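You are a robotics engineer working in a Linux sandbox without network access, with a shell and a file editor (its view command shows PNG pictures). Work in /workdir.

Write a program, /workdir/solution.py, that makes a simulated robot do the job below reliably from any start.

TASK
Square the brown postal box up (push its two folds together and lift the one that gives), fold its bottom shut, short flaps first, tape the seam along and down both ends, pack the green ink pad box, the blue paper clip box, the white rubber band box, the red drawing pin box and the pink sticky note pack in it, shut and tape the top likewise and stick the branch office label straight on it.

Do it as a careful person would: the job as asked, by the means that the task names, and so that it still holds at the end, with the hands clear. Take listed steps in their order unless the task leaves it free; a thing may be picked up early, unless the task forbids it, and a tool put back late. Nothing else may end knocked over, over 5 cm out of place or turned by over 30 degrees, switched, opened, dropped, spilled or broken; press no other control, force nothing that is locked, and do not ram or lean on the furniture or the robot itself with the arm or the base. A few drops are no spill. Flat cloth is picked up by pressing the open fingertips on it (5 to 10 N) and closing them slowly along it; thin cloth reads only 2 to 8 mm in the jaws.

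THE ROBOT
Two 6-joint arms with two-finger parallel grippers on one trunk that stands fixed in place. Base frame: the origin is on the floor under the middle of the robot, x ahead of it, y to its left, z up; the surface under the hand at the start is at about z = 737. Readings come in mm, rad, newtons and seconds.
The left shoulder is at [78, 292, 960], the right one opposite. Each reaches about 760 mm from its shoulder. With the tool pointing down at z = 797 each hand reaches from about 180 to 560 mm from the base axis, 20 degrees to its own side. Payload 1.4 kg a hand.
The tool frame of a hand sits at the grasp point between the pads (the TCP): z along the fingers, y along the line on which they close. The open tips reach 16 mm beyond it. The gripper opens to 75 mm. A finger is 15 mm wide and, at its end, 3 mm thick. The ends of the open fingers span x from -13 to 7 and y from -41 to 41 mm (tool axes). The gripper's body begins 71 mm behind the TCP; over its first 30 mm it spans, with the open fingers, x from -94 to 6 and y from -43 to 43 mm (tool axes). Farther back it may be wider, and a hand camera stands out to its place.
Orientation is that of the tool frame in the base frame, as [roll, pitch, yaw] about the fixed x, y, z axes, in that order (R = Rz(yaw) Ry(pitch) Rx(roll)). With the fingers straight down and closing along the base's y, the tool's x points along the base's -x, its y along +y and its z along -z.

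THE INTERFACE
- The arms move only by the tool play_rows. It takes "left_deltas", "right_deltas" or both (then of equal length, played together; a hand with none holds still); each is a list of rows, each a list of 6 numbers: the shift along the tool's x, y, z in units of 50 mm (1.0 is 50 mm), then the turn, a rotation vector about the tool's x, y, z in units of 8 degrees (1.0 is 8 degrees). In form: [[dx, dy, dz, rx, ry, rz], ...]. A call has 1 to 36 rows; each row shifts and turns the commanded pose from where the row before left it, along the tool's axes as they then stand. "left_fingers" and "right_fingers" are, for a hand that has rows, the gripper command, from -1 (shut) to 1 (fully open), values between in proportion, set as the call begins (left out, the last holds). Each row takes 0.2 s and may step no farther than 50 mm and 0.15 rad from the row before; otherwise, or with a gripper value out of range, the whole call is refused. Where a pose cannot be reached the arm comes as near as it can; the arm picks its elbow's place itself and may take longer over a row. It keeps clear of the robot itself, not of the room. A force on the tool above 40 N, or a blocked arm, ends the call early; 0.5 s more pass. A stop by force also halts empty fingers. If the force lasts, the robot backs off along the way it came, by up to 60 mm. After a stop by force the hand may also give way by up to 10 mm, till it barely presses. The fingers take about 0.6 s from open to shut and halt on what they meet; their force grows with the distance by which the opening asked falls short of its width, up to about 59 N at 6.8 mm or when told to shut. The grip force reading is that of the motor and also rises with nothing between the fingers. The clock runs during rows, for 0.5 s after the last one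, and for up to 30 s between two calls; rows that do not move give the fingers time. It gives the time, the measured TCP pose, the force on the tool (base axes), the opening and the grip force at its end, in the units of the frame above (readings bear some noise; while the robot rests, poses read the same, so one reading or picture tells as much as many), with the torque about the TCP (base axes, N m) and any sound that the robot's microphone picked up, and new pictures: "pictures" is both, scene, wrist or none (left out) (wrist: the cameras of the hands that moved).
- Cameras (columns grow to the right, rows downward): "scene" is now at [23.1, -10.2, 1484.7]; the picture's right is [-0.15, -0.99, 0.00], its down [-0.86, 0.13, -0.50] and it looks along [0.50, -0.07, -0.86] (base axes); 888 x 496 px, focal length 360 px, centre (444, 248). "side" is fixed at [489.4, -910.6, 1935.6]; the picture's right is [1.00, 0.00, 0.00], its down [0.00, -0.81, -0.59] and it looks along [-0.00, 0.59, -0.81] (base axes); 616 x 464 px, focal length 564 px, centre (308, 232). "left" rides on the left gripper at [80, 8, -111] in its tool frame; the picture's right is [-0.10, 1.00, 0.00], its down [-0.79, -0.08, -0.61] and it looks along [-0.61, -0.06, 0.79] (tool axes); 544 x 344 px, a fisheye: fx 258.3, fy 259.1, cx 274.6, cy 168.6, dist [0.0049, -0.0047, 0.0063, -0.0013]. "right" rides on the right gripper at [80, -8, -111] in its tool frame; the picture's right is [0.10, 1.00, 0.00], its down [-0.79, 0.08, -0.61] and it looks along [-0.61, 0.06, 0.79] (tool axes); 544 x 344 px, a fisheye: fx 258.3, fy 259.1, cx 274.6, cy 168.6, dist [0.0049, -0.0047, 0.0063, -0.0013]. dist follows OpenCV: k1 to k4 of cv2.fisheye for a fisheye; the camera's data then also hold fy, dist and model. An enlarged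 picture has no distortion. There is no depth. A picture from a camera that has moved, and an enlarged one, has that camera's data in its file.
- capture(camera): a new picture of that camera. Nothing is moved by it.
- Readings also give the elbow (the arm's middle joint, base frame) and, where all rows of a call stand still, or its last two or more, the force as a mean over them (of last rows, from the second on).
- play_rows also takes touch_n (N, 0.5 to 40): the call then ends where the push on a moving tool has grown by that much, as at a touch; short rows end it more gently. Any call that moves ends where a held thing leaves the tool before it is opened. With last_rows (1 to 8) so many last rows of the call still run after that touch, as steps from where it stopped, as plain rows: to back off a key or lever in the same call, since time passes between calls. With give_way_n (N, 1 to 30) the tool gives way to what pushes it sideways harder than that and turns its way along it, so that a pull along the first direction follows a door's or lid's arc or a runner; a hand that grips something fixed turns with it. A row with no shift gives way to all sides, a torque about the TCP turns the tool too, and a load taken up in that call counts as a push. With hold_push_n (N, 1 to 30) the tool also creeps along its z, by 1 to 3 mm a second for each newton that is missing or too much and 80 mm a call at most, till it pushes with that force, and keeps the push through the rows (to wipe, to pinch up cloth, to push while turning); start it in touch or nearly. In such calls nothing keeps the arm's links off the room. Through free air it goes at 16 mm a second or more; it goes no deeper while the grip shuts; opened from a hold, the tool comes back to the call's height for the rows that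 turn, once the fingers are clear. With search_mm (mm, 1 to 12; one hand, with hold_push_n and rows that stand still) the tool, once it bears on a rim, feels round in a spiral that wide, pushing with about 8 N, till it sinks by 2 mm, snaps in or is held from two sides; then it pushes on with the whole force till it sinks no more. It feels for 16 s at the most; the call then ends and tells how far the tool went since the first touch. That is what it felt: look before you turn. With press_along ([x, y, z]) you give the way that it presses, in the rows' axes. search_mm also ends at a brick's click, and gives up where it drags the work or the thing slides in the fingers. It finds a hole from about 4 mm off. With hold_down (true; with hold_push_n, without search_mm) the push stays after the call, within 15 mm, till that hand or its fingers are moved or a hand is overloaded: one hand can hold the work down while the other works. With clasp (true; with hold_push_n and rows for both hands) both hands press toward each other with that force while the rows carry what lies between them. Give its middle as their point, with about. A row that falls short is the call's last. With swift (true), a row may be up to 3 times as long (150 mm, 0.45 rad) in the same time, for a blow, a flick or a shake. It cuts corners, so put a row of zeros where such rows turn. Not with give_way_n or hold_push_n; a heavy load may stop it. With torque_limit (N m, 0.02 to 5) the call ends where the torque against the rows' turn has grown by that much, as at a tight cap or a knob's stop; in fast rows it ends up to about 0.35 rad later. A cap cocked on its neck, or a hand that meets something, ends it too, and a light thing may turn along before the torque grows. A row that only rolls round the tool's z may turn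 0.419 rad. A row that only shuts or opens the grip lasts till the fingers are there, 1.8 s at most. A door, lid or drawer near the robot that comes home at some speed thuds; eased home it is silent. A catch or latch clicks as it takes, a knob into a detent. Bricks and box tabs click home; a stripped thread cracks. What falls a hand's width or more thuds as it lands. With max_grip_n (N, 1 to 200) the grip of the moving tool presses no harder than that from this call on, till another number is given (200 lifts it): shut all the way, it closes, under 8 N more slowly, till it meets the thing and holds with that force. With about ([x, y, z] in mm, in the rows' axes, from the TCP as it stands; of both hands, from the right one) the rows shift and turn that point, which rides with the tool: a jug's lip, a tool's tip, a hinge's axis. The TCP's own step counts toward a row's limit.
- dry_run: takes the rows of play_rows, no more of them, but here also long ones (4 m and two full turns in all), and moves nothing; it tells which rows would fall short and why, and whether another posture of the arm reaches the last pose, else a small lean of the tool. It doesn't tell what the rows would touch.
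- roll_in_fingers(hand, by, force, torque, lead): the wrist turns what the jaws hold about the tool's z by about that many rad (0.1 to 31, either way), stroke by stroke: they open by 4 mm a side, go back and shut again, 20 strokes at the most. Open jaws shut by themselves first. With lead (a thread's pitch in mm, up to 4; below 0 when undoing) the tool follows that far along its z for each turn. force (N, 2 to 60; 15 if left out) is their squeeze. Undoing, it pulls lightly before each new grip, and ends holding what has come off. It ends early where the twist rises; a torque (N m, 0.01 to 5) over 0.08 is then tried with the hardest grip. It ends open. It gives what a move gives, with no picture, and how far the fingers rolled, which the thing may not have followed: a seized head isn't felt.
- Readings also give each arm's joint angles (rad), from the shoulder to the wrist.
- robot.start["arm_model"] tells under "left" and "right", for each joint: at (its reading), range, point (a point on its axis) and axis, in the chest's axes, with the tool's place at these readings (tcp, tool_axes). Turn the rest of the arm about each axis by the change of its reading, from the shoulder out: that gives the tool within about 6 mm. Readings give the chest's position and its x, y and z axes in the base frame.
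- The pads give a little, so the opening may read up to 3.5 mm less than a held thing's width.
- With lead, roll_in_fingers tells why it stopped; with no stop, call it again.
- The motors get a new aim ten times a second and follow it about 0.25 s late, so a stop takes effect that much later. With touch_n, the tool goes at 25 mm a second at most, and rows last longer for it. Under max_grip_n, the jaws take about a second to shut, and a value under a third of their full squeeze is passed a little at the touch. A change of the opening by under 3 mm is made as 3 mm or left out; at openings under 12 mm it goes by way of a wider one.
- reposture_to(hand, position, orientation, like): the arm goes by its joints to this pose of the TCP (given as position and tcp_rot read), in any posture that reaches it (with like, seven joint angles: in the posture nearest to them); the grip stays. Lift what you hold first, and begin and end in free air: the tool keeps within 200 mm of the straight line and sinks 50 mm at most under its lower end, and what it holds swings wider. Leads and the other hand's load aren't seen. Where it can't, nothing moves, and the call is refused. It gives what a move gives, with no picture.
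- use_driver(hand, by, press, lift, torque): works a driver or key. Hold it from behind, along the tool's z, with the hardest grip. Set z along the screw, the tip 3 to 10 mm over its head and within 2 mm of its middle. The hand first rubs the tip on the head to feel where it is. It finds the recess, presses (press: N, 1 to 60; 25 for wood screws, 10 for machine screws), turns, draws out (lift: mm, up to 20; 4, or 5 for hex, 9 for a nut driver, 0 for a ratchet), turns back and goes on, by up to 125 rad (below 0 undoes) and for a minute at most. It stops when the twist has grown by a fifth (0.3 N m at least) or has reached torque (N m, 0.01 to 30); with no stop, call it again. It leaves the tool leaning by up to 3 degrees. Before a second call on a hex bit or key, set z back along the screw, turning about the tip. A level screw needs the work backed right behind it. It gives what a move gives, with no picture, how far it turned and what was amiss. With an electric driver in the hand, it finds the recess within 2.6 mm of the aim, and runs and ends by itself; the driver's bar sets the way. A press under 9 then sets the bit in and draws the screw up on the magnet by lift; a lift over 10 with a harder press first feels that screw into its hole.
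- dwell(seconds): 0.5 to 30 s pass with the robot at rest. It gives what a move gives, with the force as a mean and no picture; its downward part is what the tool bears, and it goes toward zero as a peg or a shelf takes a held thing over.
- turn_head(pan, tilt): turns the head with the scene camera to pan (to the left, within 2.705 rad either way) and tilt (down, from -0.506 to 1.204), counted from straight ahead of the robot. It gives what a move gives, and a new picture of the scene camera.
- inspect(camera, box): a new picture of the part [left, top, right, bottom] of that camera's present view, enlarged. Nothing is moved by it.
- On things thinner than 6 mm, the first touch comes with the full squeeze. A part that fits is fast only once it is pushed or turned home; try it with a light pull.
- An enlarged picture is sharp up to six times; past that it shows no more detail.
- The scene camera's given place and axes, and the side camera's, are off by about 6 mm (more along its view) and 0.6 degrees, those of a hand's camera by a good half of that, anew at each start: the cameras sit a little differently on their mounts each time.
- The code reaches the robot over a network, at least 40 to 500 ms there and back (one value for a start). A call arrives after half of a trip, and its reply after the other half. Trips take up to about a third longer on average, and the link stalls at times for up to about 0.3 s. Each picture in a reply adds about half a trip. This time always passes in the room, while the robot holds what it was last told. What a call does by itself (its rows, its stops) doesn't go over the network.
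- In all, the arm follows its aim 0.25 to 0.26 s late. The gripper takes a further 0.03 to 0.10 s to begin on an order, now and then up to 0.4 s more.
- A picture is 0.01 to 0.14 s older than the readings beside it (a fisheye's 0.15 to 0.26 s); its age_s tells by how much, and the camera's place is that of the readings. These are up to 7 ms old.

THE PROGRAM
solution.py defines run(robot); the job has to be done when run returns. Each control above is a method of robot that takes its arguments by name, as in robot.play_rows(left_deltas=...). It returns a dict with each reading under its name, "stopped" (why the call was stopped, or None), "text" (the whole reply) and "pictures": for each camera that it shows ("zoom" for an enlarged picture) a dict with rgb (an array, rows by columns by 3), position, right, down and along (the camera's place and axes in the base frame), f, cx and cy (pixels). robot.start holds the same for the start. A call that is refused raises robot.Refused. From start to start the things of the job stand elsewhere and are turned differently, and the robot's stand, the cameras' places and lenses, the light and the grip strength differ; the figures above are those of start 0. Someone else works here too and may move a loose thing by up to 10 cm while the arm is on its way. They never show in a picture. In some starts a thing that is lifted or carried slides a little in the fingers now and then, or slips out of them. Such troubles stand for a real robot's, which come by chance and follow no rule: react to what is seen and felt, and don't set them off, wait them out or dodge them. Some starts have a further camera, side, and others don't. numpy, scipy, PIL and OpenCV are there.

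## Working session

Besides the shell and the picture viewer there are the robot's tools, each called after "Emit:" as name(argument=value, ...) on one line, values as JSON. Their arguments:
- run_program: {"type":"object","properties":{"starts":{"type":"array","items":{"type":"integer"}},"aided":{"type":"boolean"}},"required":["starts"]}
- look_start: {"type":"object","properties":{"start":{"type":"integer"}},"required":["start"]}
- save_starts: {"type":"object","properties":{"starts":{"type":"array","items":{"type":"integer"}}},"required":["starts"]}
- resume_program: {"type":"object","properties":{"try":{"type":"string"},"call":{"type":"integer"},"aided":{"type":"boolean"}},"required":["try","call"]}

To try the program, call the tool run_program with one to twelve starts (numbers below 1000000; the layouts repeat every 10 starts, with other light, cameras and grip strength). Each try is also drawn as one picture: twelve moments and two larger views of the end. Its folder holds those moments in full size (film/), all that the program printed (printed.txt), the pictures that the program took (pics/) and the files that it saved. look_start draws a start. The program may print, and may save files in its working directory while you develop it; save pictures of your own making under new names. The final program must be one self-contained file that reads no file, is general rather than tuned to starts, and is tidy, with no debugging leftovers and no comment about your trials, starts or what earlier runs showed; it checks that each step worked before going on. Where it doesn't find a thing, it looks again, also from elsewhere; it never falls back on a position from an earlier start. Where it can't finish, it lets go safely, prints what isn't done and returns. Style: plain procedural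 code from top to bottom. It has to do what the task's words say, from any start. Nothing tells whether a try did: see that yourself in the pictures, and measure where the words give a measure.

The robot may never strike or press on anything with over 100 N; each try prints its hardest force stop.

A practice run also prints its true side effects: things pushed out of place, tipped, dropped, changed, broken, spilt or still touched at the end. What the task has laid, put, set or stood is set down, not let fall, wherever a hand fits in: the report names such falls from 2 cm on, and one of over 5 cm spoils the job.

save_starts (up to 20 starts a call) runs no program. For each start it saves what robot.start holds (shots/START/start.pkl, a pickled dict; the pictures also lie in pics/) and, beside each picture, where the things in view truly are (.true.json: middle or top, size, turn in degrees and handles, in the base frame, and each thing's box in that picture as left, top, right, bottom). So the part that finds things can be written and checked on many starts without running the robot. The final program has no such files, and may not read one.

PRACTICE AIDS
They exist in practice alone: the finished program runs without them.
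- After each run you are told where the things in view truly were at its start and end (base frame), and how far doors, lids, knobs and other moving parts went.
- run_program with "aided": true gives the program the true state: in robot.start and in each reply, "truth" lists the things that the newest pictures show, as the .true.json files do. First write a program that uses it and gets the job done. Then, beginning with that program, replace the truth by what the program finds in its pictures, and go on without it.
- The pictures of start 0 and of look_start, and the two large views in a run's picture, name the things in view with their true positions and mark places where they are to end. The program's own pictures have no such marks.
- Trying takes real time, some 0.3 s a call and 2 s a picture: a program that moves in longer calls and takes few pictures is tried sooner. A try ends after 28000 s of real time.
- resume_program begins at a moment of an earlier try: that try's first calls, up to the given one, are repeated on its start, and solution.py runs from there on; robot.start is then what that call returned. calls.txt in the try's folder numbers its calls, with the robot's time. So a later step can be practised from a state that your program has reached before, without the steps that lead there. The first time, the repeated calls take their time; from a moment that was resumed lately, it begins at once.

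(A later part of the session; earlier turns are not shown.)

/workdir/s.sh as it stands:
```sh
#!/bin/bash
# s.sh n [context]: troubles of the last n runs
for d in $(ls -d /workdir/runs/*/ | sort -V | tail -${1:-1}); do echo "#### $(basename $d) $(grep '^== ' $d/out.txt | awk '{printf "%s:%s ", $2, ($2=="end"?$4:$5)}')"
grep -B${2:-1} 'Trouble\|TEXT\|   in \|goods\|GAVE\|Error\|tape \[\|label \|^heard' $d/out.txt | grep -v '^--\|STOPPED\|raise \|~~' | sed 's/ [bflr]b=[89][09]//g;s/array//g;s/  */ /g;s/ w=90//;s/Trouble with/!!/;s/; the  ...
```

Emit:
run_program(starts=[10,11,12,14,15,17,18,19], aided=true)

```text
start 10: the program ran to its end; ended at 1261 s after 508 calls; force stops 0; side effects: none; picture: runs/098_start10/film.png
truly, at the start (base frame, mm): brown postal box middle [428.0, 14.0, 742.0], turned -99.0 degrees; green ink pad box middle [494.0, 313.0, 760.0], turned -99.0 degrees; brown postal box inside top [389.0, 20.0, 819.0], turned -99.0 degrees; blue paper clip box middle [385.0, 330.0, 762.0], turned -99.0 degrees; white rubber band box middle [547.0, 213.0, 764.0], turned -99.0 degrees; red drawing pin box middle [367.0, 242.0, 763.0], turned -99.0 degrees; pink sticky note pack middle [454.0, 228.0, 765.0], turned -99.0 degrees; branch office label middle [359.0, -502.0, 816.0], turned -75.0 degrees; brown postal box back bottom flap middle [323.0, -121.0, 752.0], turned to 0.0 degrees (shut 90.0, open 0.0); brown postal box front bottom flap middle [345.0, 27.0, 742.0], turned to 0.0 degrees (shut 90.0, open 0.0); brown postal box left bottom flap middle [355.0, 61.0, 749.0], turned to 0.0 degrees (shut 90.0, open 0.0); goods board middle [465.0, 272.0, 745.0], turned -99.0 degrees; brown postal box back wall middle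 [405.0, -134.0, 752.0], turned to 178.0 degrees (shut 90.0, open 0.0); brown postal box left wall middle [434.0, 49.0, 749.0], turned to 2.0 degrees (shut 90.0, open 0.0); brown postal box back top flap middle [488.0, -147.0, 752.0], turned to 0.0 degrees (shut 90.0, open 0.0); brown postal box front top flap middle [511.0, 1.0, 742.0], turned to 0.0 degrees (shut 90.0, open 0.0)
truly, at the end (base frame, mm): brown postal box middle [496.0, 15.0, 788.0], turned -44.0 degrees; green ink pad box middle [500.0, -58.0, 789.0], turned -134.0 degrees; brown postal box inside top [443.0, -40.0, 748.0], turned -44.0 degrees; blue paper clip box middle [418.0, -64.0, 759.0], turned -134.0 degrees; white rubber band box middle [504.0, -63.0, 763.0], turned -141.0 degrees; red drawing pin box middle [451.0, -2.0, 761.0], turned -134.0 degrees; pink sticky note pack middle [465.0, -114.0, 764.0], turned -132.0 degrees; branch office label middle [359.0, -502.0, 816.0], turned -75.0 degrees; brown postal box left top flap middle [391.0, 11.0, 830.0], turned to 90.0 degrees (shut 90.0, open 0.0); brown postal box back top flap middle [417.0, -69.0, 834.0], turned to 90.3 degrees (shut 90.0, open 0.0); brown postal box front top flap middle [469.0, -12.0, 834.0], turned to 90.3 degrees (shut 90.0, open 0.0); brown postal box left wall middle [363.0, 38.0, 788.0], turned to 89.3 degrees (shut 90.0, open 0.0); brown postal box back wall middle [390.0, -96.0, 788.0], turned to 90.7 degrees (shut 90.0, open 0.0); brown postal box right top flap middle [496.0, -92.0, 830.0], turned to 90.0 degrees (shut 90.0, open 0.0); brown postal box left bottom flap middle [391.0, 11.0, 746.0], turned to 89.7 degrees (shut 90.0, open 0.0); brown postal box right wall middle [523.0, -119.0, 788.0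], turned to 89.3 degrees (shut 90.0, open 0.0)
truly, parts that move: brown postal box back bottom flap turns from 90 (shut) to 0 (open) degrees: 0 at the start, -12.9 to 90.3 on the way, 90 at the end; brown postal box front bottom flap turns from 90 (shut) to 0 (open) degrees: 0 at the start, -0.6 to 90.3 on the way, 90 at the end; brown postal box left bottom flap turns from 90 (shut) to 0 (open) degrees: 0 at the start, 0 to 109.7 on the way, 89.7 at the end; brown postal box back wall turns from 90 (shut) to 0 (open) degrees: 178 at the start, 45 to 178 on the way, 90.7 at the end; brown postal box left wall turns from 90 (shut) to 0 (open) degrees: 2 at the start, 2 to 135 on the way, 89.3 at the end; brown postal box back top flap turns from 90 (shut) to 0 (open) degrees: 0 at the start, -0.7 to 90.3 on the way, 90.3 at the end; brown postal box front top flap turns from 90 (shut) to 0 (open) degrees: 0 at the start, -6.2 to 90.3 on the way, 90.3 at the end; brown postal box left top flap turns from 90 (shut) to 0 (open) degrees: 0 at the start, 0 to 109.5 on the way, 90 at the end

start 11: the program ran to its end; ended at 933 s after 338 calls; force stops 1, the hardest at 40 N; side effects: none; picture: runs/098_start11/film.png
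truly, at the start (base frame, mm): green ink pad box middle [455.0, 477.0, 762.0], turned -86.0 degrees; brown postal box inside top [500.0, 170.0, 822.0], turned -65.0 degrees; blue paper clip box middle [345.0, 469.0, 764.0], turned -86.0 degrees; white rubber band box middle [529.0, 392.0, 766.0], turned -86.0 degrees; red drawing pin box middle [348.0, 379.0, 765.0], turned -86.0 degrees; pink sticky note pack middle [435.0, 385.0, 767.0], turned -86.0 degrees; branch office label middle [605.0, -331.0, 819.0], turned -74.0 degrees; brown postal box front bottom flap middle [460.0, 151.0, 745.0], turned to 0.0 degrees (shut 90.0, open 0.0); brown postal box back bottom flap middle [523.0, 15.0, 754.0], turned to 0.0 degrees (shut 90.0, open 0.0); brown postal box left bottom flap middle [448.0, 185.0, 752.0], turned to 0.0 degrees (shut 90.0, open 0.0); brown postal box right bottom flap middle [541.0, -15.0, 748.0], turned to -0.0 degrees (shut 90.0, open 0.0); goods board middle [436.0, 430.0, 747.0], turned -86.0 degrees; brown postal box back wall middle [599.0, 50.0, 754.0], turned to 178.0 degrees (shut 90.0, open 0.0); brown postal box left wall middle [521.0, 218.0, 752.0], turned to 2.0 degrees (shut 90.0, open 0.0); brown postal box right wall middle [614.0, 18.0, 748.0], turned to 2.0 degrees (shut 90.0, open 0.0); red tape gun middle [577.0, -171.0, 772.0], turned 13.0 degrees
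truly, at the end (base frame, mm): brown postal box middle [290.0, 140.0, 865.0], turned -9.0 degrees; green ink pad box middle [455.0, 477.0, 762.0], turned -86.0 degrees; brown postal box inside top [302.0, 216.0, 904.0], turned -9.0 degrees; blue paper clip box middle [345.0, 469.0, 764.0], turned -86.0 degrees; white rubber band box middle [529.0, 392.0, 766.0], turned -86.0 degrees; red drawing pin box middle [348.0, 379.0, 765.0], turned -86.0 degrees; pink sticky note pack middle [435.0, 385.0, 767.0], turned -86.0 degrees; branch office label middle [605.0, -331.0, 819.0], turned -74.0 degrees; brown postal box right bottom flap middle [378.0, 206.0, 907.0], turned to 89.7 degrees (shut 90.0, open 0.0); brown postal box front bottom flap middle [296.0, 178.0, 911.0], turned to 89.9 degrees (shut 90.0, open 0.0); brown postal box back bottom flap middle [314.0, 253.0, 911.0], turned to 89.9 degrees (shut 90.0, open 0.0); brown postal box right wall middle [416.0, 199.0, 865.0], turned to 87.5 degrees (shut 90.0, open 0.0); brown postal box left bottom flap middle [232.0, 226.0, 907.0], turned to 89.7 degrees (shut 90.0, open 0.0); brown postal box back wall middle [320.0, 291.0, 865.0], turned to 92.5 degrees (shut 90.0, open 0.0); brown postal box right top flap middle [416.0, 198.0, 785.0], turned to 0.0 degrees (shut 90.0, open 0.0); brown postal box left wall middle [195.0, 233.0, 865.0], turned to 87.5 degrees (shut 90.0, open 0.0)
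truly, parts that move: brown postal box front bottom flap turns from 90 (shut) to 0 (open) degrees: 0 at the start, -1 to 90.3 on the way, 89.9 at the end; brown postal box back bottom flap turns from 90 (shut) to 0 (open) degrees: 0 at the start, -7.3 to 90.3 on the way, 89.9 at the end; brown postal box left bottom flap turns from 90 (shut) to 0 (open) degrees: 0 at the start, 0 to 108.7 on the way, 89.7 at the end; brown postal box right bottom flap turns from 90 (shut) to 0 (open) degrees: -0 at the start, -0 to 117.9 on the way, 89.7 at the end; brown postal box back wall turns from 90 (shut) to 0 (open) degrees: 178 at the start, 45 to 178 on the way, 92.5 at the end; brown postal box left wall turns from 90 (shut) to 0 (open) degrees: 2 at the start, 2 to 135 on the way, 87.5 at the end; brown postal box right wall turns from 90 (shut) to 0 (open) degrees: 2 at the start, 2 to 135 on the way, 87.5 at the end; brown postal box left top flap turns from 90 (shut) to 0 (open) degrees: 0 at the start, 0 to 0.9 on the way, 0.9 at the end

start 12: the program ran to its end; ended at 590 s after 221 calls; force stops 0; side effects: none; picture: runs/098_start12/film.png
truly, at the start (base frame, mm): brown postal box middle [450.0, 215.0, 734.0], turned -76.0 degrees; green ink pad box middle [392.0, 503.0, 751.0], turned -75.0 degrees; brown postal box inside top [412.0, 206.0, 811.0], turned -76.0 degrees; blue paper clip box middle [286.0, 475.0, 753.0], turned -75.0 degrees; white rubber band box middle [481.0, 433.0, 755.0], turned -75.0 degrees; red drawing pin box middle [305.0, 387.0, 754.0], turned -75.0 degrees; pink sticky note pack middle [390.0, 409.0, 756.0], turned -75.0 degrees; branch office label middle [580.0, -300.0, 808.0], turned -52.0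 degrees; brown postal box back bottom flap middle [405.0, 50.0, 743.0], turned to 0.0 degrees (shut 90.0, open 0.0); goods board middle [382.0, 454.0, 736.0], turned -75.0 degrees; brown postal box left bottom flap middle [364.0, 230.0, 741.0], turned to 0.0 degrees (shut 90.0, open 0.0); brown postal box front bottom flap middle [369.0, 195.0, 734.0], turned to 0.0 degrees (shut 90.0, open 0.0); brown postal box back wall middle [486.0, 70.0, 743.0], turned to 178.0 degrees (shut 90.0, open 0.0); brown postal box left wall middle [442.0, 249.0, 741.0], turned to 2.0 degrees (shut 90.0, open 0.0); brown postal box right wall middle [495.0, 35.0, 737.0], turned to 2.0 degrees (shut 90.0, open 0.0); brown postal box left top flap middle [519.0, 269.0, 741.0], turned to 0.0 degrees (shut 90.0, open 0.0)
truly, at the end (base frame, mm): brown postal box middle [232.0, 25.0, 848.0], turned -63.0 degrees; green ink pad box middle [392.0, 503.0, 751.0], turned -75.0 degrees; brown postal box inside top [298.0, 59.0, 891.0], turned -63.0 degrees; blue paper clip box middle [286.0, 475.0, 753.0], turned -75.0 degrees; white rubber band box middle [481.0, 433.0, 755.0], turned -75.0 degrees; red drawing pin box middle [305.0, 387.0, 754.0], turned -75.0 degrees; pink sticky note pack middle [390.0, 409.0, 756.0], turned -75.0 degrees; branch office label middle [580.0, -300.0, 808.0], turned -52.0 degrees; brown postal box front bottom flap middle [252.0, 36.0, 923.0], turned to 44.0 degrees (shut 90.0, open 0.0); brown postal box left bottom flap middle [264.0, 125.0, 895.0], turned to 86.6 degrees (shut 90.0, open 0.0); brown postal box right bottom flap middle [332.0, -6.0, 896.0], turned to 86.9 degrees (shut 90.0, open 0.0); brown postal box left wall middle [249.0, 159.0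, 850.0], turned to 89.7 degrees (shut 90.0, open 0.0); brown postal box back bottom flap middle [340.0, 81.0, 925.0], turned to 47.5 degrees (shut 90.0, open 0.0); brown postal box right wall middle [351.0, -40.0, 853.0], turned to 89.7 degrees (shut 90.0, open 0.0); brown postal box back wall middle [368.0, 95.0, 855.0], turned to 90.3 degrees (shut 90.0, open 0.0); brown postal box left top flap middle [253.0, 160.0, 771.0], turned to 0.6 degrees (shut 90.0, open 0.0)
truly, parts that move: brown postal box back bottom flap turns from 90 (shut) to 0 (open) degrees: 0 at the start, -12.2 to 86.8 on the way, 47.5 at the end; brown postal box left bottom flap turns from 90 (shut) to 0 (open) degrees: 0 at the start, 0 to 119.8 on the way, 86.6 at the end; brown postal box front bottom flap turns from 90 (shut) to 0 (open) degrees: 0 at the start, -0.8 to 90.3 on the way, 44 at the end; brown postal box back wall turns from 90 (shut) to 0 (open) degrees: 178 at the start, 45 to 178 on the way, 90.3 at the end; brown postal box left wall turns from 90 (shut) to 0 (open) degrees: 2 at the start, 2 to 135 on the way, 89.7 at the end; brown postal box right wall turns from 90 (shut) to 0 (open) degrees: 2 at the start, 2 to 135 on the way, 89.7 at the end; brown postal box left top flap turns from 90 (shut) to 0 (open) degrees: 0 at the start, 0 to 0.6 on the way, 0.6 at the end; brown postal box right bottom flap turns from 90 (shut) to 0 (open) degrees: -0 at the start, -0 to 110 on the way, 86.9 at the end

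start 14: the program ran to its end; ended at 748 s after 285 calls; force stops 1, the hardest at 40 N; side effects: post carton is still touched; picture: runs/098_start14/film.png
truly, at the start (base frame, mm): green ink pad box middle [468.0, 528.0, 757.0], turned -76.0 degrees; brown postal box inside top [504.0, 235.0, 816.0], turned -80.0 degrees; blue paper clip box middle [361.0, 502.0, 759.0], turned -76.0 degrees; white rubber band box middle [555.0, 457.0, 761.0], turned -76.0 degrees; red drawing pin box middle [378.0, 414.0, 760.0], turned -76.0 degrees; pink sticky note pack middle [463.0, 435.0, 762.0], turned -76.0 degrees; branch office label middle [691.0, -254.0, 813.0], turned -83.0 degrees; brown postal box back bottom flap middle [485.0, 80.0, 749.0], turned to 0.0 degrees (shut 90.0, open 0.0); brown postal box right bottom flap middle [495.0, 46.0, 742.0], turned to -0.0 degrees (shut 90.0, open 0.0); brown postal box front bottom flap middle [461.0, 228.0, 740.0], turned to 0.0 degrees (shut 90.0, open 0.0); brown postal box back wall middle [568.0, 94.0, 749.0], turned to 178.0 degrees (shut 90.0, open 0.0); brown postal box right wall middle [574.0, 59.0, 742.0], turned to 2.0 degrees (shut 90.0, open 0.0); brown postal box left bottom flap middle [459.0, 263.0, 746.0], turned to 0.0 degrees (shut 90.0, open 0.0); goods board middle [457.0, 480.0, 742.0], turned -76.0 degrees; red tape gun middle [603.0, -110.0, 767.0], turned 15.0 degrees; brown postal box left wall middle [537.0, 277.0, 746.0], turned to 2.0 degrees (shut 90.0, open 0.0)
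truly, at the end (base frame, mm): brown postal box middle [179.0, 284.0, 821.0], turned -87.0 degrees; green ink pad box middle [471.0, 558.0, 757.0], turned -85.0 degrees; brown postal box inside top [231.0, 280.0, 890.0], turned -87.0 degrees; blue paper clip box middle [362.0, 547.0, 759.0], turned -84.0 degrees; white rubber band box middle [547.0, 475.0, 761.0], turned -85.0 degrees; red drawing pin box middle [366.0, 457.0, 760.0], turned -84.0 degrees; pink sticky note pack middle [454.0, 466.0, 762.0], turned -85.0 degrees; branch office label middle [691.0, -254.0, 813.0], turned -83.0 degrees; brown postal box back bottom flap middle [261.0, 271.0, 937.0], turned to 50.3 degrees (shut 90.0, open 0.0); brown postal box back wall middle [318.0, 278.0, 886.0], turned to 92.2 degrees (shut 90.0, open 0.0); brown postal box right bottom flap middle [235.0, 203.0, 885.0], turned to 88.6 degrees (shut 90.0, open 0.0); brown postal box right wall middle [253.0, 170.0, 843.0], turned to 87.8 degrees (shut 90.0, open 0.0); brown postal box left bottom flap middle [225.0, 350.0, 899.0], turned to 88.6 degrees (shut 90.0, open 0.0); brown postal box back top flap middle [354.0, 288.0, 812.0], turned to -1.1 degrees (shut 90.0, open 0.0); brown postal box front bottom flap middle [174.0, 276.0, 897.0], turned to 48.4 degrees (shut 90.0, open 0.0); brown postal box left wall middle [243.0, 392.0, 865.0], turned to 87.8 degrees (shut 90.0, open 0.0)
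truly, parts that move: brown postal box back bottom flap turns from 90 (shut) to 0 (open) degrees: 0 at the start, -12.5 to 90.3 on the way, 50.3 at the end; brown postal box right bottom flap turns from 90 (shut) to 0 (open) degrees: -0 at the start, -0 to 108.9 on the way, 88.6 at the end; brown postal box front bottom flap turns from 90 (shut) to 0 (open) degrees: 0 at the start, -2.1 to 90.3 on the way, 48.4 at the end; brown postal box back wall turns from 90 (shut) to 0 (open) degrees: 178 at the start, 45 to 178 on the way, 92.2 at the end; brown postal box right wall turns from 90 (shut) to 0 (open) degrees: 2 at the start, 2 to 135 on the way, 87.8 at the end; brown postal box left bottom flap turns from 90 (shut) to 0 (open) degrees: 0 at the start, -0.4 to 115.2 on the way, 88.6 at the end; brown postal box left wall turns from 90 (shut) to 0 (open) degrees: 2 at the start, 2 to 135 on the way, 87.8 at the end; brown postal box back top flap turns from 90 (shut) to 0 (open) degrees: 0 at the start, -3.6 to 1.6 on the way, -1.1 at the end

start 15: the program ran to its end; ended at 467 s after 188 calls; force stops 0; side effects: none; picture: runs/098_start15/film.png
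truly, at the start (base frame, mm): brown postal box middle [392.0, 127.0, 736.0], turned -83.0 degrees; green ink pad box middle [379.0, 445.0, 753.0], turned -88.0 degrees; brown postal box inside top [353.0, 123.0, 813.0], turned -83.0 degrees; blue paper clip box middle [269.0, 441.0, 755.0], turned -88.0 degrees; white rubber band box middle [450.0, 357.0, 757.0], turned -88.0 degrees; red drawing pin box middle [268.0, 351.0, 756.0], turned -88.0 degrees; pink sticky note pack middle [356.0, 354.0, 758.0], turned -88.0 degrees; branch office label middle [471.0, -401.0, 809.0], turned -57.0 degrees; brown postal box back bottom flap middle [326.0, -31.0, 745.0], turned to 0.0 degrees (shut 90.0, open 0.0); brown postal box front bottom flap middle [309.0, 118.0, 736.0], turned to 0.0 degrees (shut 90.0, open 0.0); brown postal box back wall middle [409.0, -22.0, 745.0], turned to 178.0 degrees (shut 90.0, open 0.0); brown postal box left bottom flap middle [309.0, 153.0, 742.0], turned to 0.0 degrees (shut 90.0, open 0.0); brown postal box left wall middle [388.0, 162.0, 742.0], turned to 2.0 degrees (shut 90.0, open 0.0); goods board middle [358.0, 399.0, 738.0], turned -88.0 degrees; brown postal box back top flap middle [493.0, -12.0, 745.0], turned to 0.0 degrees (shut 90.0, open 0.0); brown postal box front top flap middle [476.0, 137.0, 736.0], turned to 0.0 degrees (shut 90.0, open 0.0)
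truly, at the end (base frame, mm): brown postal box middle [324.0, 42.0, 856.0], turned -79.0 degrees; green ink pad box middle [379.0, 445.0, 753.0], turned -88.0 degrees; brown postal box inside top [399.0, 56.0, 895.0], turned -79.0 degrees; blue paper clip box middle [269.0, 441.0, 755.0], turned -88.0 degrees; white rubber band box middle [450.0, 357.0, 757.0], turned -88.0 degrees; red drawing pin box middle [268.0, 351.0, 756.0], turned -88.0 degrees; pink sticky note pack middle [356.0, 354.0, 758.0], turned -88.0 degrees; branch office label middle [471.0, -401.0, 809.0], turned -57.0 degrees; brown postal box front bottom flap middle [353.0, 48.0, 924.0], turned to 52.8 degrees (shut 90.0, open 0.0); brown postal box front top flap middle [324.0, 42.0, 772.0], turned to 1.5 degrees (shut 90.0, open 0.0); brown postal box left bottom flap middle [385.0, 125.0, 898.0], turned to 88.7 degrees (shut 90.0, open 0.0); brown postal box right bottom flap middle [414.0, -19.0, 899.0], turned to 88.3 degrees (shut 90.0, open 0.0); brown postal box left wall middle [379.0, 163.0, 856.0], turned to 87.7 degrees (shut 90.0, open 0.0); brown postal box back bottom flap middle [452.0, 60.0, 931.0], turned to 39.6 degrees (shut 90.0, open 0.0); brown postal box right wall middle [420.0, -57.0, 856.0], turned to 87.7 degrees (shut 90.0, open 0.0); brown postal box left top flap middle [379.0, 163.0, 776.0], turned to 0.0 degrees (shut 90.0, open 0.0)
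truly, parts that move: brown postal box back bottom flap turns from 90 (shut) to 0 (open) degrees: 0 at the start, -15.5 to 78.2 on the way, 39.6 at the end; brown postal box front bottom flap turns from 90 (shut) to 0 (open) degrees: 0 at the start, -1.4 to 90.3 on the way, 52.8 at the end; brown postal box back wall turns from 90 (shut) to 0 (open) degrees: 178 at the start, 45 to 178 on the way, 92.3 at the end; brown postal box left bottom flap turns from 90 (shut) to 0 (open) degrees: 0 at the start, 0 to 110.1 on the way, 88.7 at the end; brown postal box left wall turns from 90 (shut) to 0 (open) degrees: 2 at the start, 2 to 135 on the way, 87.7 at the end; brown postal box back top flap turns from 90 (shut) to 0 (open) degrees: 0 at the start, 0 to 0.9 on the way, 0.3 at the end; brown postal box front top flap turns from 90 (shut) to 0 (open) degrees: 0 at the start, 0 to 5.3 on the way, 1.5 at the end; brown postal box left top flap turns from 90 (shut) to 0 (open) degrees: 0 at the start, 0 to 0 on the way, 0 at the end

start 17: the program ran to its end; ended at 253 s after 102 calls; force stops 0; side effects: none; picture: runs/098_start17/film.png
truly, at the start (base frame, mm): green ink pad box middle [502.0, 312.0, 750.0], turned -99.0 degrees; brown postal box inside top [422.0, 24.0, 810.0], turned -105.0 degrees; blue paper clip box middle [393.0, 330.0, 752.0], turned -99.0 degrees; white rubber band box middle [555.0, 213.0, 754.0], turned -99.0 degrees; red drawing pin box middle [375.0, 241.0, 753.0], turned -99.0 degrees; pink sticky note pack middle [462.0, 228.0, 755.0], turned -99.0 degrees; branch office label middle [343.0, -509.0, 807.0], turned -75.0 degrees; label feeder middle [368.0, -502.0, 769.0], turned -75.0 degrees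; red tape gun middle [369.0, -327.0, 760.0], turned -9.0 degrees; goods board middle [473.0, 271.0, 735.0], turned -99.0 degrees; brown postal box left bottom flap middle [392.0, 69.0, 740.0], turned to 0.0 degrees (shut 90.0, open 0.0); brown postal box front bottom flap middle [379.0, 36.0, 733.0], turned to 0.0 degrees (shut 90.0, open 0.0); brown postal box left wall middle [469.0, 48.0, 740.0], turned to 2.0 degrees (shut 90.0, open 0.0); brown postal box left top flap middle [546.0, 26.0, 740.0], turned to 0.0 degrees (shut 90.0, open 0.0); brown postal box right wall middle [411.0, -165.0, 736.0], turned to 2.0 degrees (shut 90.0, open 0.0); brown postal box right top flap middle [488.0, -186.0, 736.0], turned to -0.0 degrees (shut 90.0, open 0.0)
truly, at the end (base frame, mm): brown postal box middle [483.0, 62.0, 733.0], turned -101.0 degrees; green ink pad box middle [502.0, 312.0, 750.0], turned -99.0 degrees; brown postal box inside top [444.0, 70.0, 810.0], turned -101.0 degrees; blue paper clip box middle [393.0, 330.0, 752.0], turned -99.0 degrees; white rubber band box middle [555.0, 213.0, 754.0], turned -99.0 degrees; red drawing pin box middle [375.0, 241.0, 753.0], turned -99.0 degrees; pink sticky note pack middle [462.0, 227.0, 755.0], turned -99.0 degrees; branch office label middle [343.0, -509.0, 807.0], turned -75.0 degrees; brown postal box back bottom flap middle [384.0, -4.0, 861.0], turned to 0.0 degrees (shut 90.0, open 0.0); brown postal box back wall middle [466.0, -21.0, 861.0], turned to 124.3 degrees (shut 90.0, open 0.0); brown postal box right bottom flap middle [374.0, -73.0, 796.0], turned to 0.0 degrees (shut 90.0, open 0.0); brown postal box right wall middle [453.0, -89.0, 796.0], turned to 55.7 degrees (shut 90.0, open 0.0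); brown postal box back top flap middle [549.0, -37.0, 861.0], turned to -0.0 degrees (shut 90.0, open 0.0); brown postal box left bottom flap middle [418.0, 145.0, 798.0], turned to 1.5 degrees (shut 90.0, open 0.0); brown postal box left wall middle [496.0, 130.0, 798.0], turned to 55.7 degrees (shut 90.0, open 0.0); brown postal box right top flap middle [531.0, -104.0, 796.0], turned to -0.0 degrees (shut 90.0, open 0.0)
truly, parts that move: brown postal box left bottom flap turns from 90 (shut) to 0 (open) degrees: 0 at the start, 0 to 1.5 on the way, 1.5 at the end; brown postal box front bottom flap turns from 90 (shut) to 0 (open) degrees: 0 at the start, 0 to 0.1 on the way, 0.1 at the end; brown postal box left wall turns from 90 (shut) to 0 (open) degrees: 2 at the start, 2 to 112.1 on the way, 55.7 at the end; brown postal box left top flap turns from 90 (shut) to 0 (open) degrees: 0 at the start, 0 to 1.4 on the way, 1.2 at the end; brown postal box right wall turns from 90 (shut) to 0 (open) degrees: 2 at the start, 2 to 112.1 on the way, 55.7 at the end; brown postal box right top flap turns from 90 (shut) to 0 (open) degrees: -0 at the start, -0 to -0 on the way, -0 at the end; brown postal box back wall turns from 90 (shut) to 0 (open) degrees: 178 at the start, 67.9 to 178 on the way, 124.3 at the end; brown postal box back top flap turns from 90 (shut) to 0 (open) degrees: 0 at the start, 0 to 0 on the way, -0 at the end

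start 18: the program ran to its end; ended at 1488 s after 551 calls; force stops 0; side effects: none; picture: runs/098_start18/film.png
truly, at the start (base frame, mm): green ink pad box middle [530.0, 268.0, 762.0], turned -100.0 degrees; brown postal box inside top [448.0, -5.0, 821.0], turned -111.0 degrees; blue paper clip box middle [422.0, 288.0, 764.0], turned -100.0 degrees; white rubber band box middle [580.0, 167.0, 766.0], turned -100.0 degrees; red drawing pin box middle [401.0, 200.0, 765.0], turned -100.0 degrees; pink sticky note pack middle [488.0, 184.0, 767.0], turned -100.0 degrees; branch office label middle [320.0, -496.0, 818.0], turned -99.0 degrees; brown postal box back bottom flap middle [354.0, -129.0, 754.0], turned to 0.0 degrees (shut 90.0, open 0.0); brown postal box right bottom flap middle [345.0, -164.0, 747.0], turned to -0.0 degrees (shut 90.0, open 0.0); brown postal box back wall middle [432.0, -159.0, 754.0], turned to 178.0 degrees (shut 90.0, open 0.0); brown postal box front bottom flap middle [407.0, 11.0, 745.0], turned to 0.0 degrees (shut 90.0, open 0.0); brown postal box left bottom flap middle [423.0, 42.0, 751.0], turned to 0.0 degrees (shut 90.0, open 0.0); brown postal box left wall middle [498.0, 14.0, 751.0], turned to 2.0 degrees (shut 90.0, open 0.0); brown postal box back top flap middle [510.0, -189.0, 754.0], turned to 0.0 degrees (shut 90.0, open 0.0); brown postal box right top flap middle [494.0, -220.0, 747.0], turned to -0.0 degrees (shut 90.0, open 0.0); brown postal box front top flap middle [563.0, -49.0, 745.0], turned to 0.0 degrees (shut 90.0, open 0.0)
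truly, at the end (base frame, mm): brown postal box middle [494.0, -32.0, 790.0], turned -47.0 degrees; green ink pad box middle [493.0, -107.0, 791.0], turned -138.0 degrees; brown postal box inside top [438.0, -84.0, 751.0], turned -47.0 degrees; blue paper clip box middle [418.0, -108.0, 761.0], turned -137.0 degrees; white rubber band box middle [507.0, -112.0, 765.0], turned -138.0 degrees; red drawing pin box middle [455.0, -56.0, 762.0], turned -137.0 degrees; pink sticky note pack middle [459.0, -160.0, 766.0], turned -136.0 degrees; branch office label middle [320.0, -496.0, 818.0], turned -99.0 degrees; brown postal box left top flap middle [390.0, -31.0, 832.0], turned to 90.0 degrees (shut 90.0, open 0.0); brown postal box back top flap middle [412.0, -113.0, 836.0], turned to 90.3 degrees (shut 90.0, open 0.0); brown postal box front top flap middle [466.0, -58.0, 836.0], turned to 90.3 degrees (shut 90.0, open 0.0); brown postal box back wall middle [384.0, -139.0, 790.0], turned to 91.6 degrees (shut 90.0, open 0.0); brown postal box right top flap middle [488.0, -140.0, 832.0], turned to 90.0 degrees (shut 90.0, open 0.0); brown postal box left wall middle [363.0, -3.0, 790.0], turned to 88.4 degrees (shut 90.0, open 0.0); red tape gun middle [260.0, -233.0, 772.0], turned 82.0 degrees; brown postal box left bottom flap middle [390.0, -31.0, 748.0], turned to 89.7 degrees (shut 90.0, open 0.0)
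truly, parts that move: brown postal box back bottom flap turns from 90 (shut) to 0 (open) degrees: 0 at the start, -14.6 to 90.3 on the way, 90 at the end; brown postal box right bottom flap turns from 90 (shut) to 0 (open) degrees: -0 at the start, -0 to 109.8 on the way, 89.7 at the end; brown postal box back wall turns from 90 (shut) to 0 (open) degrees: 178 at the start, 45 to 178 on the way, 91.6 at the end; brown postal box front bottom flap turns from 90 (shut) to 0 (open) degrees: 0 at the start, -0.6 to 90.3 on the way, 90 at the end; brown postal box left bottom flap turns from 90 (shut) to 0 (open) degrees: 0 at the start, 0 to 115.6 on the way, 89.7 at the end; brown postal box left wall turns from 90 (shut) to 0 (open) degrees: 2 at the start, 2 to 135 on the way, 88.4 at the end; brown postal box back top flap turns from 90 (shut) to 0 (open) degrees: 0 at the start, -1.9 to 90.3 on the way, 90.3 at the end; brown postal box right top flap turns from 90 (shut) to 0 (open) degrees: -0 at the start, -1.4 to 110.5 on the way, 90 at the end

start 19: the program ran to its end; ended at 629 s after 208 calls; force stops 0; side effects: none; picture: runs/098_start19/film.png
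truly, at the start (base frame, mm): green ink pad box middle [562.0, 263.0, 749.0], turned -100.0 degrees; brown postal box inside top [446.0, -40.0, 808.0], turned -94.0 degrees; blue paper clip box middle [453.0, 282.0, 751.0], turned -100.0 degrees; white rubber band box middle [614.0, 163.0, 753.0], turned -100.0 degrees; red drawing pin box middle [434.0, 194.0, 752.0], turned -100.0 degrees; pink sticky note pack middle [521.0, 179.0, 754.0], turned -100.0 degrees; branch office label middle [451.0, -566.0, 805.0], turned -80.0 degrees; brown postal box back bottom flap middle [393.0, -187.0, 741.0], turned to 0.0 degrees (shut 90.0, open 0.0); brown postal box left bottom flap middle [408.0, -3.0, 738.0], turned to 0.0 degrees (shut 90.0, open 0.0); brown postal box right bottom flap middle [394.0, -222.0, 734.0], turned to -0.0 degrees (shut 90.0, open 0.0); brown postal box front bottom flap middle [402.0, -37.0, 732.0], turned to 0.0 degrees (shut 90.0, open 0.0); brown postal box back wall middle [476.0, -192.0, 741.0], turned to 178.0 degrees (shut 90.0, open 0.0); brown postal box left wall middle [488.0, -8.0, 738.0], turned to 2.0 degrees (shut 90.0, open 0.0); brown postal box right wall middle [474.0, -228.0, 734.0], turned to 2.0 degrees (shut 90.0, open 0.0); goods board middle [533.0, 223.0, 734.0], turned -100.0 degrees; brown postal box back top flap middle [560.0, -198.0, 741.0], turned to 0.0 degrees (shut 90.0, open 0.0)
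truly, at the end (base frame, mm): brown postal box middle [285.0, 18.0, 853.0], turned -7.0 degrees; green ink pad box middle [562.0, 263.0, 749.0], turned -100.0 degrees; brown postal box inside top [291.0, 94.0, 893.0], turned -7.0 degrees; blue paper clip box middle [453.0, 282.0, 751.0], turned -100.0 degrees; white rubber band box middle [614.0, 163.0, 753.0], turned -100.0 degrees; red drawing pin box middle [434.0, 194.0, 752.0], turned -100.0 degrees; pink sticky note pack middle [521.0, 179.0, 754.0], turned -100.0 degrees; branch office label middle [451.0, -566.0, 805.0], turned -80.0 degrees; brown postal box right bottom flap middle [361.0, 84.0, 901.0], turned to 89.7 degrees (shut 90.0, open 0.0); brown postal box front bottom flap middle [286.0, 56.0, 899.0], turned to 89.9 degrees (shut 90.0, open 0.0); brown postal box back bottom flap middle [290.0, 133.0, 898.0], turned to 89.9 degrees (shut 90.0, open 0.0); brown postal box right wall middle [402.0, 81.0, 862.0], turned to 92.1 degrees (shut 90.0, open 0.0); brown postal box left bottom flap middle [215.0, 105.0, 889.0], turned to 89.7 degrees (shut 90.0, open 0.0); brown postal box back wall middle [298.0, 171.0, 853.0], turned to 87.9 degrees (shut 90.0, open 0.0); brown postal box right top flap middle [408.0, 80.0, 782.0], turned to 0.0 degrees (shut 90.0, open 0.0); brown postal box left wall middle [181.0, 107.0, 844.0], turned to 92.1 degrees (shut 90.0, open 0.0)
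truly, parts that move: brown postal box back bottom flap turns from 90 (shut) to 0 (open) degrees: 0 at the start, -12.5 to 90.3 on the way, 89.9 at the end; brown postal box left bottom flap turns from 90 (shut) to 0 (open) degrees: 0 at the start, 0 to 109.5 on the way, 89.7 at the end; brown postal box right bottom flap turns from 90 (shut) to 0 (open) degrees: -0 at the start, -0 to 114.9 on the way, 89.7 at the end; brown postal box front bottom flap turns from 90 (shut) to 0 (open) degrees: 0 at the start, -1.3 to 90.3 on the way, 89.9 at the end; brown postal box back wall turns from 90 (shut) to 0 (open) degrees: 178 at the start, 45 to 178 on the way, 87.9 at the end; brown postal box left wall turns from 90 (shut) to 0 (open) degrees: 2 at the start, 2 to 135 on the way, 92.1 at the end; brown postal box right wall turns from 90 (shut) to 0 (open) degrees: 2 at the start, 2 to 135 on the way, 92.1 at the end; brown postal box back top flap turns from 90 (shut) to 0 (open) degrees: 0 at the start, -1.5 to 0 on the way, -0.9 at the end
```

```bash
cd /workdir; ./s.sh 8 0 | grep -v '^heard\|   in \|^[0-9]* in '; sed -n 21,30p /tmp/top.txt
```

```text
#### 098_start10 0:0 1:14 2:40 3:50 4:64 5:78 6:98 7:110 8:120 10:222 11:232 12:251 13:271 14:306 15:324 16:344 17:369 18:383 19:403 20:415 21:435 
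 tape [0 0 1] 1.0 1.3 tape [0 1 0] 1.0 1.5== 9 overturn call 171 t 456.5
!! turning the box over: the box still stands bottom up.
!! turning the box over: the box still stands bottom up.
!! packing thing 3 of 5: the fingers missed the blue paper clip box.
 goods gr[ 27 -53 48] bl[-33 2 18] wh[ 27 -60 22] re[34 21 20] pi[-37 -67 23]
!! taping the top: the tape does not hold the seam from end to end.
!! taping the top: the tape does not hold the seam from end to end.
ENOUGH Error
#### 098_start11 0:0 1:14 2:110 3:120 4:134 5:148 6:168 7:180 8:210 
!! pushing the folds together: stopped in row 3 (left hand): the force on the tool passed its limit at 40 N (the readings are from after the stop)
!! taping the bottom: the tape does not hold the seam from end to end.
318 TEXT ["right hand out of reach, approached as far as the arm can: row 1 (row 1: the arm can't take that pose from this posture; short by 0.0 mm and 0.052 rad)"]
!! taping the bottom: an arm did not follow its aim.
!! taping the bottom: the postal box was not found as it should stand.
!! taping the bottom: the postal box was not found as it should stand.
ENOUGH Error
#### 098_start12 0:0 1:14 2:55 3:66 4:80 5:94 6:114 7:126 8:147 
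!! taping the bottom: the tape does not hold the seam from end to end.
!! taping the bottom: the arms have no room or reach for the next move.
!! taping the bottom: the arms have no room or reach for the next move.
!! taping the bottom: the arms have no room or reach for the next move.
GAVE UP
#### 098_start14 0:0 1:14 2:110 3:121 4:135 5:149 6:170 7:182 8:202 
!! pushing the folds together: stopped in row 12 (left hand): the force on the tool passed its limit at 40 N (the readings are from after the stop)
!! taping the bottom: the postal box was not found as it should stand.
!! taping the bottom: the postal box was not found as it should stand.
!! taping the bottom: the postal box was not found as it should stand.
!! taping the bottom: the postal box was not found as it should stand.
ENOUGH Error
#### 098_start15 0:0 1:14 2:53 3:63 4:77 5:91 6:121 7:133 
135 TEXT ["right hand out of reach, approached as far as the arm can: row 25 (row 25: the arm would meet the robot's body; short by 9.0 mm and 0.035 rad)"]
137 TEXT ["right hand out of reach, approached as far as the arm can: row 5 (row 5: the arm would meet the robot's body; short by 19.0 mm and 0.052 rad)"]
139 TEXT ["right hand out of reach, approached as far as the arm can: row 1 (row 1: the arm would meet the robot's body; short by 21.0 mm and 0.052 rad)"]
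!! turning the box for taping its bottom: an arm did not follow its aim.
143 TEXT ["right hand out of reach, approached as far as the arm can: row 1 (row 1: the arm would meet the robot's body; short by 8.0 mm and 0.017 rad)"]
!! letting go: an arm did not follow its aim.
149 TEXT ["right hand out of reach, approached as far as the arm can: row 25 (row 25: the arm would meet the robot's body; short by 9.0 mm and 0.035 rad)"]
151 TEXT ["right hand out of reach, approached as far as the arm can: row 5 (row 5: the arm would meet the robot's body; short by 18.0 mm and 0.052 rad)"]
153 TEXT ["right hand out of reach, approached as far as the arm can: row 1 (row 1: the arm would meet the robot's body; short by 21.0 mm and 0.07 rad)"]
!! turning the box for taping its bottom: an arm did not follow its aim.
157 TEXT ["right hand out of reach, approached as far as the arm can: row 1 (row 1: the arm would meet the robot's body; short by 8.0 mm and 0.017 rad)"]
!! letting go: an arm did not follow its aim.
163 TEXT ["right hand out of reach, approached as far as the arm can: row 25 (row 25: the arm would meet the robot's body; short by 11.0 mm and 0.052 rad)"]
165 TEXT ["right hand out of reach, approached as far as the arm can: row 5 (row 5: the arm would meet the robot's body; short by 21.0 mm and 0.052 rad)"]
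167 TEXT ["right hand out of reach, approached as far as the arm can: row 1 (row 1: the arm would meet the robot's body; short by 25.0 mm and 0.07 rad)"]
!! turning the box for taping its bottom: an arm did not follow its aim.
171 TEXT ["right hand out of reach, approached as far as the arm can: row 1 (row 1: the arm would meet the robot's body; short by 10.0 mm and 0.017 rad)"]
!! letting go: an arm did not follow its aim.
177 TEXT ["right hand out of reach, approached as far as the arm can: row 26 (row 26: the arm would meet the robot's body; short by 11.0 mm and 0.052 rad)"]
179 TEXT ["right hand out of reach, approached as far as the arm can: row 5 (row 5: the arm would meet the robot's body; short by 18.0 mm and 0.052 rad)"]
180 TEXT ["right hand out of reach, approached as far as the arm can: row 1 (row 1: the arm would meet the robot's body; short by 24.0 mm and 0.087 rad)"]
!! turning the box for taping its bottom: an arm did not follow its aim.
184 TEXT ["right hand out of reach, approached as far as the arm can: row 1 (row 1: the arm would meet the robot's body; short by 9.0 mm and 0.017 rad)"]
!! letting go: an arm did not follow its aim.
GAVE UP
#### 098_start17 0:0 1:14 
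!! squaring the box up: the arms have no room or reach for the next move.
!! squaring the box up: the arms have no room or reach for the next move.
!! squaring the box up: the arms have no room or reach for the next move.
!! squaring the box up: the arms have no room or reach for the next move.
GAVE UP
#### 098_start18 0:0 1:14 2:38 3:48 4:62 5:76 6:98 7:110 8:121 10:204 11:214 12:231 13:250 14:270 15:288 16:308 17:323 18:337 19:357 20:369 21:390 
 tape [0 0 1] 1.0 1.2 tape [0 0 1] 1.0 1.2 tape [0 1 0] 1.0 1.5== 9 overturn call 173 t 497.6
 goods gr[ 25 -55 48] bl[-32 -6 18] wh[ 32 -67 22] re[30 11 20] pi[-35 -70 23]
!! taping the top: the tape does not hold the seam from end to end.
!! taping the top: the tape does not hold the seam from end to end.
!! taping the top: the tape does not hold the seam from end to end.
!! taping the top: the tape does not hold the seam from end to end.
GAVE UP
#### 098_start19 0:0 1:14 2:40 3:51 4:65 5:79 6:99 7:111 8:123 
!! taping the bottom: the postal box was not found as it should stand.
!! taping the bottom: the postal box was not found as it should stand.
!! taping the bottom: the postal box was not found as it should stand.
!! taping the bottom: the postal box was not found as it should stand.
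GAVE UP
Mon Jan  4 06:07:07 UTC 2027
MiB Mem :   3987.2 total,   1471.2 free,   1987.0 used,    768.4 buff/cache     
MiB Swap:      0.0 total,      0.0 free,      0.0 used.   2000.2 avail Mem 

  PID USER      PR  NI    VIRT    RES    SHR S  %CPU  %MEM     TIME+ COMMAND
13487 agent     20   0  639212 290512  57356 S   5.0   7.1   1:16.68 python3.13
    1 root      10 -10   75140  21248  10124 S   0.0   0.5   1:16.85 process_a+
    2 root      20   0       0      0      0 S   0.0   0.0   0:00.00 kthreadd
    3 root      20   0       0      0      0 S   0.0   0.0   0:00.00 pool_work+
    4 root       0 -20       0      0      0 I   0.0   0.0   0:00.00 kworker/R+
```

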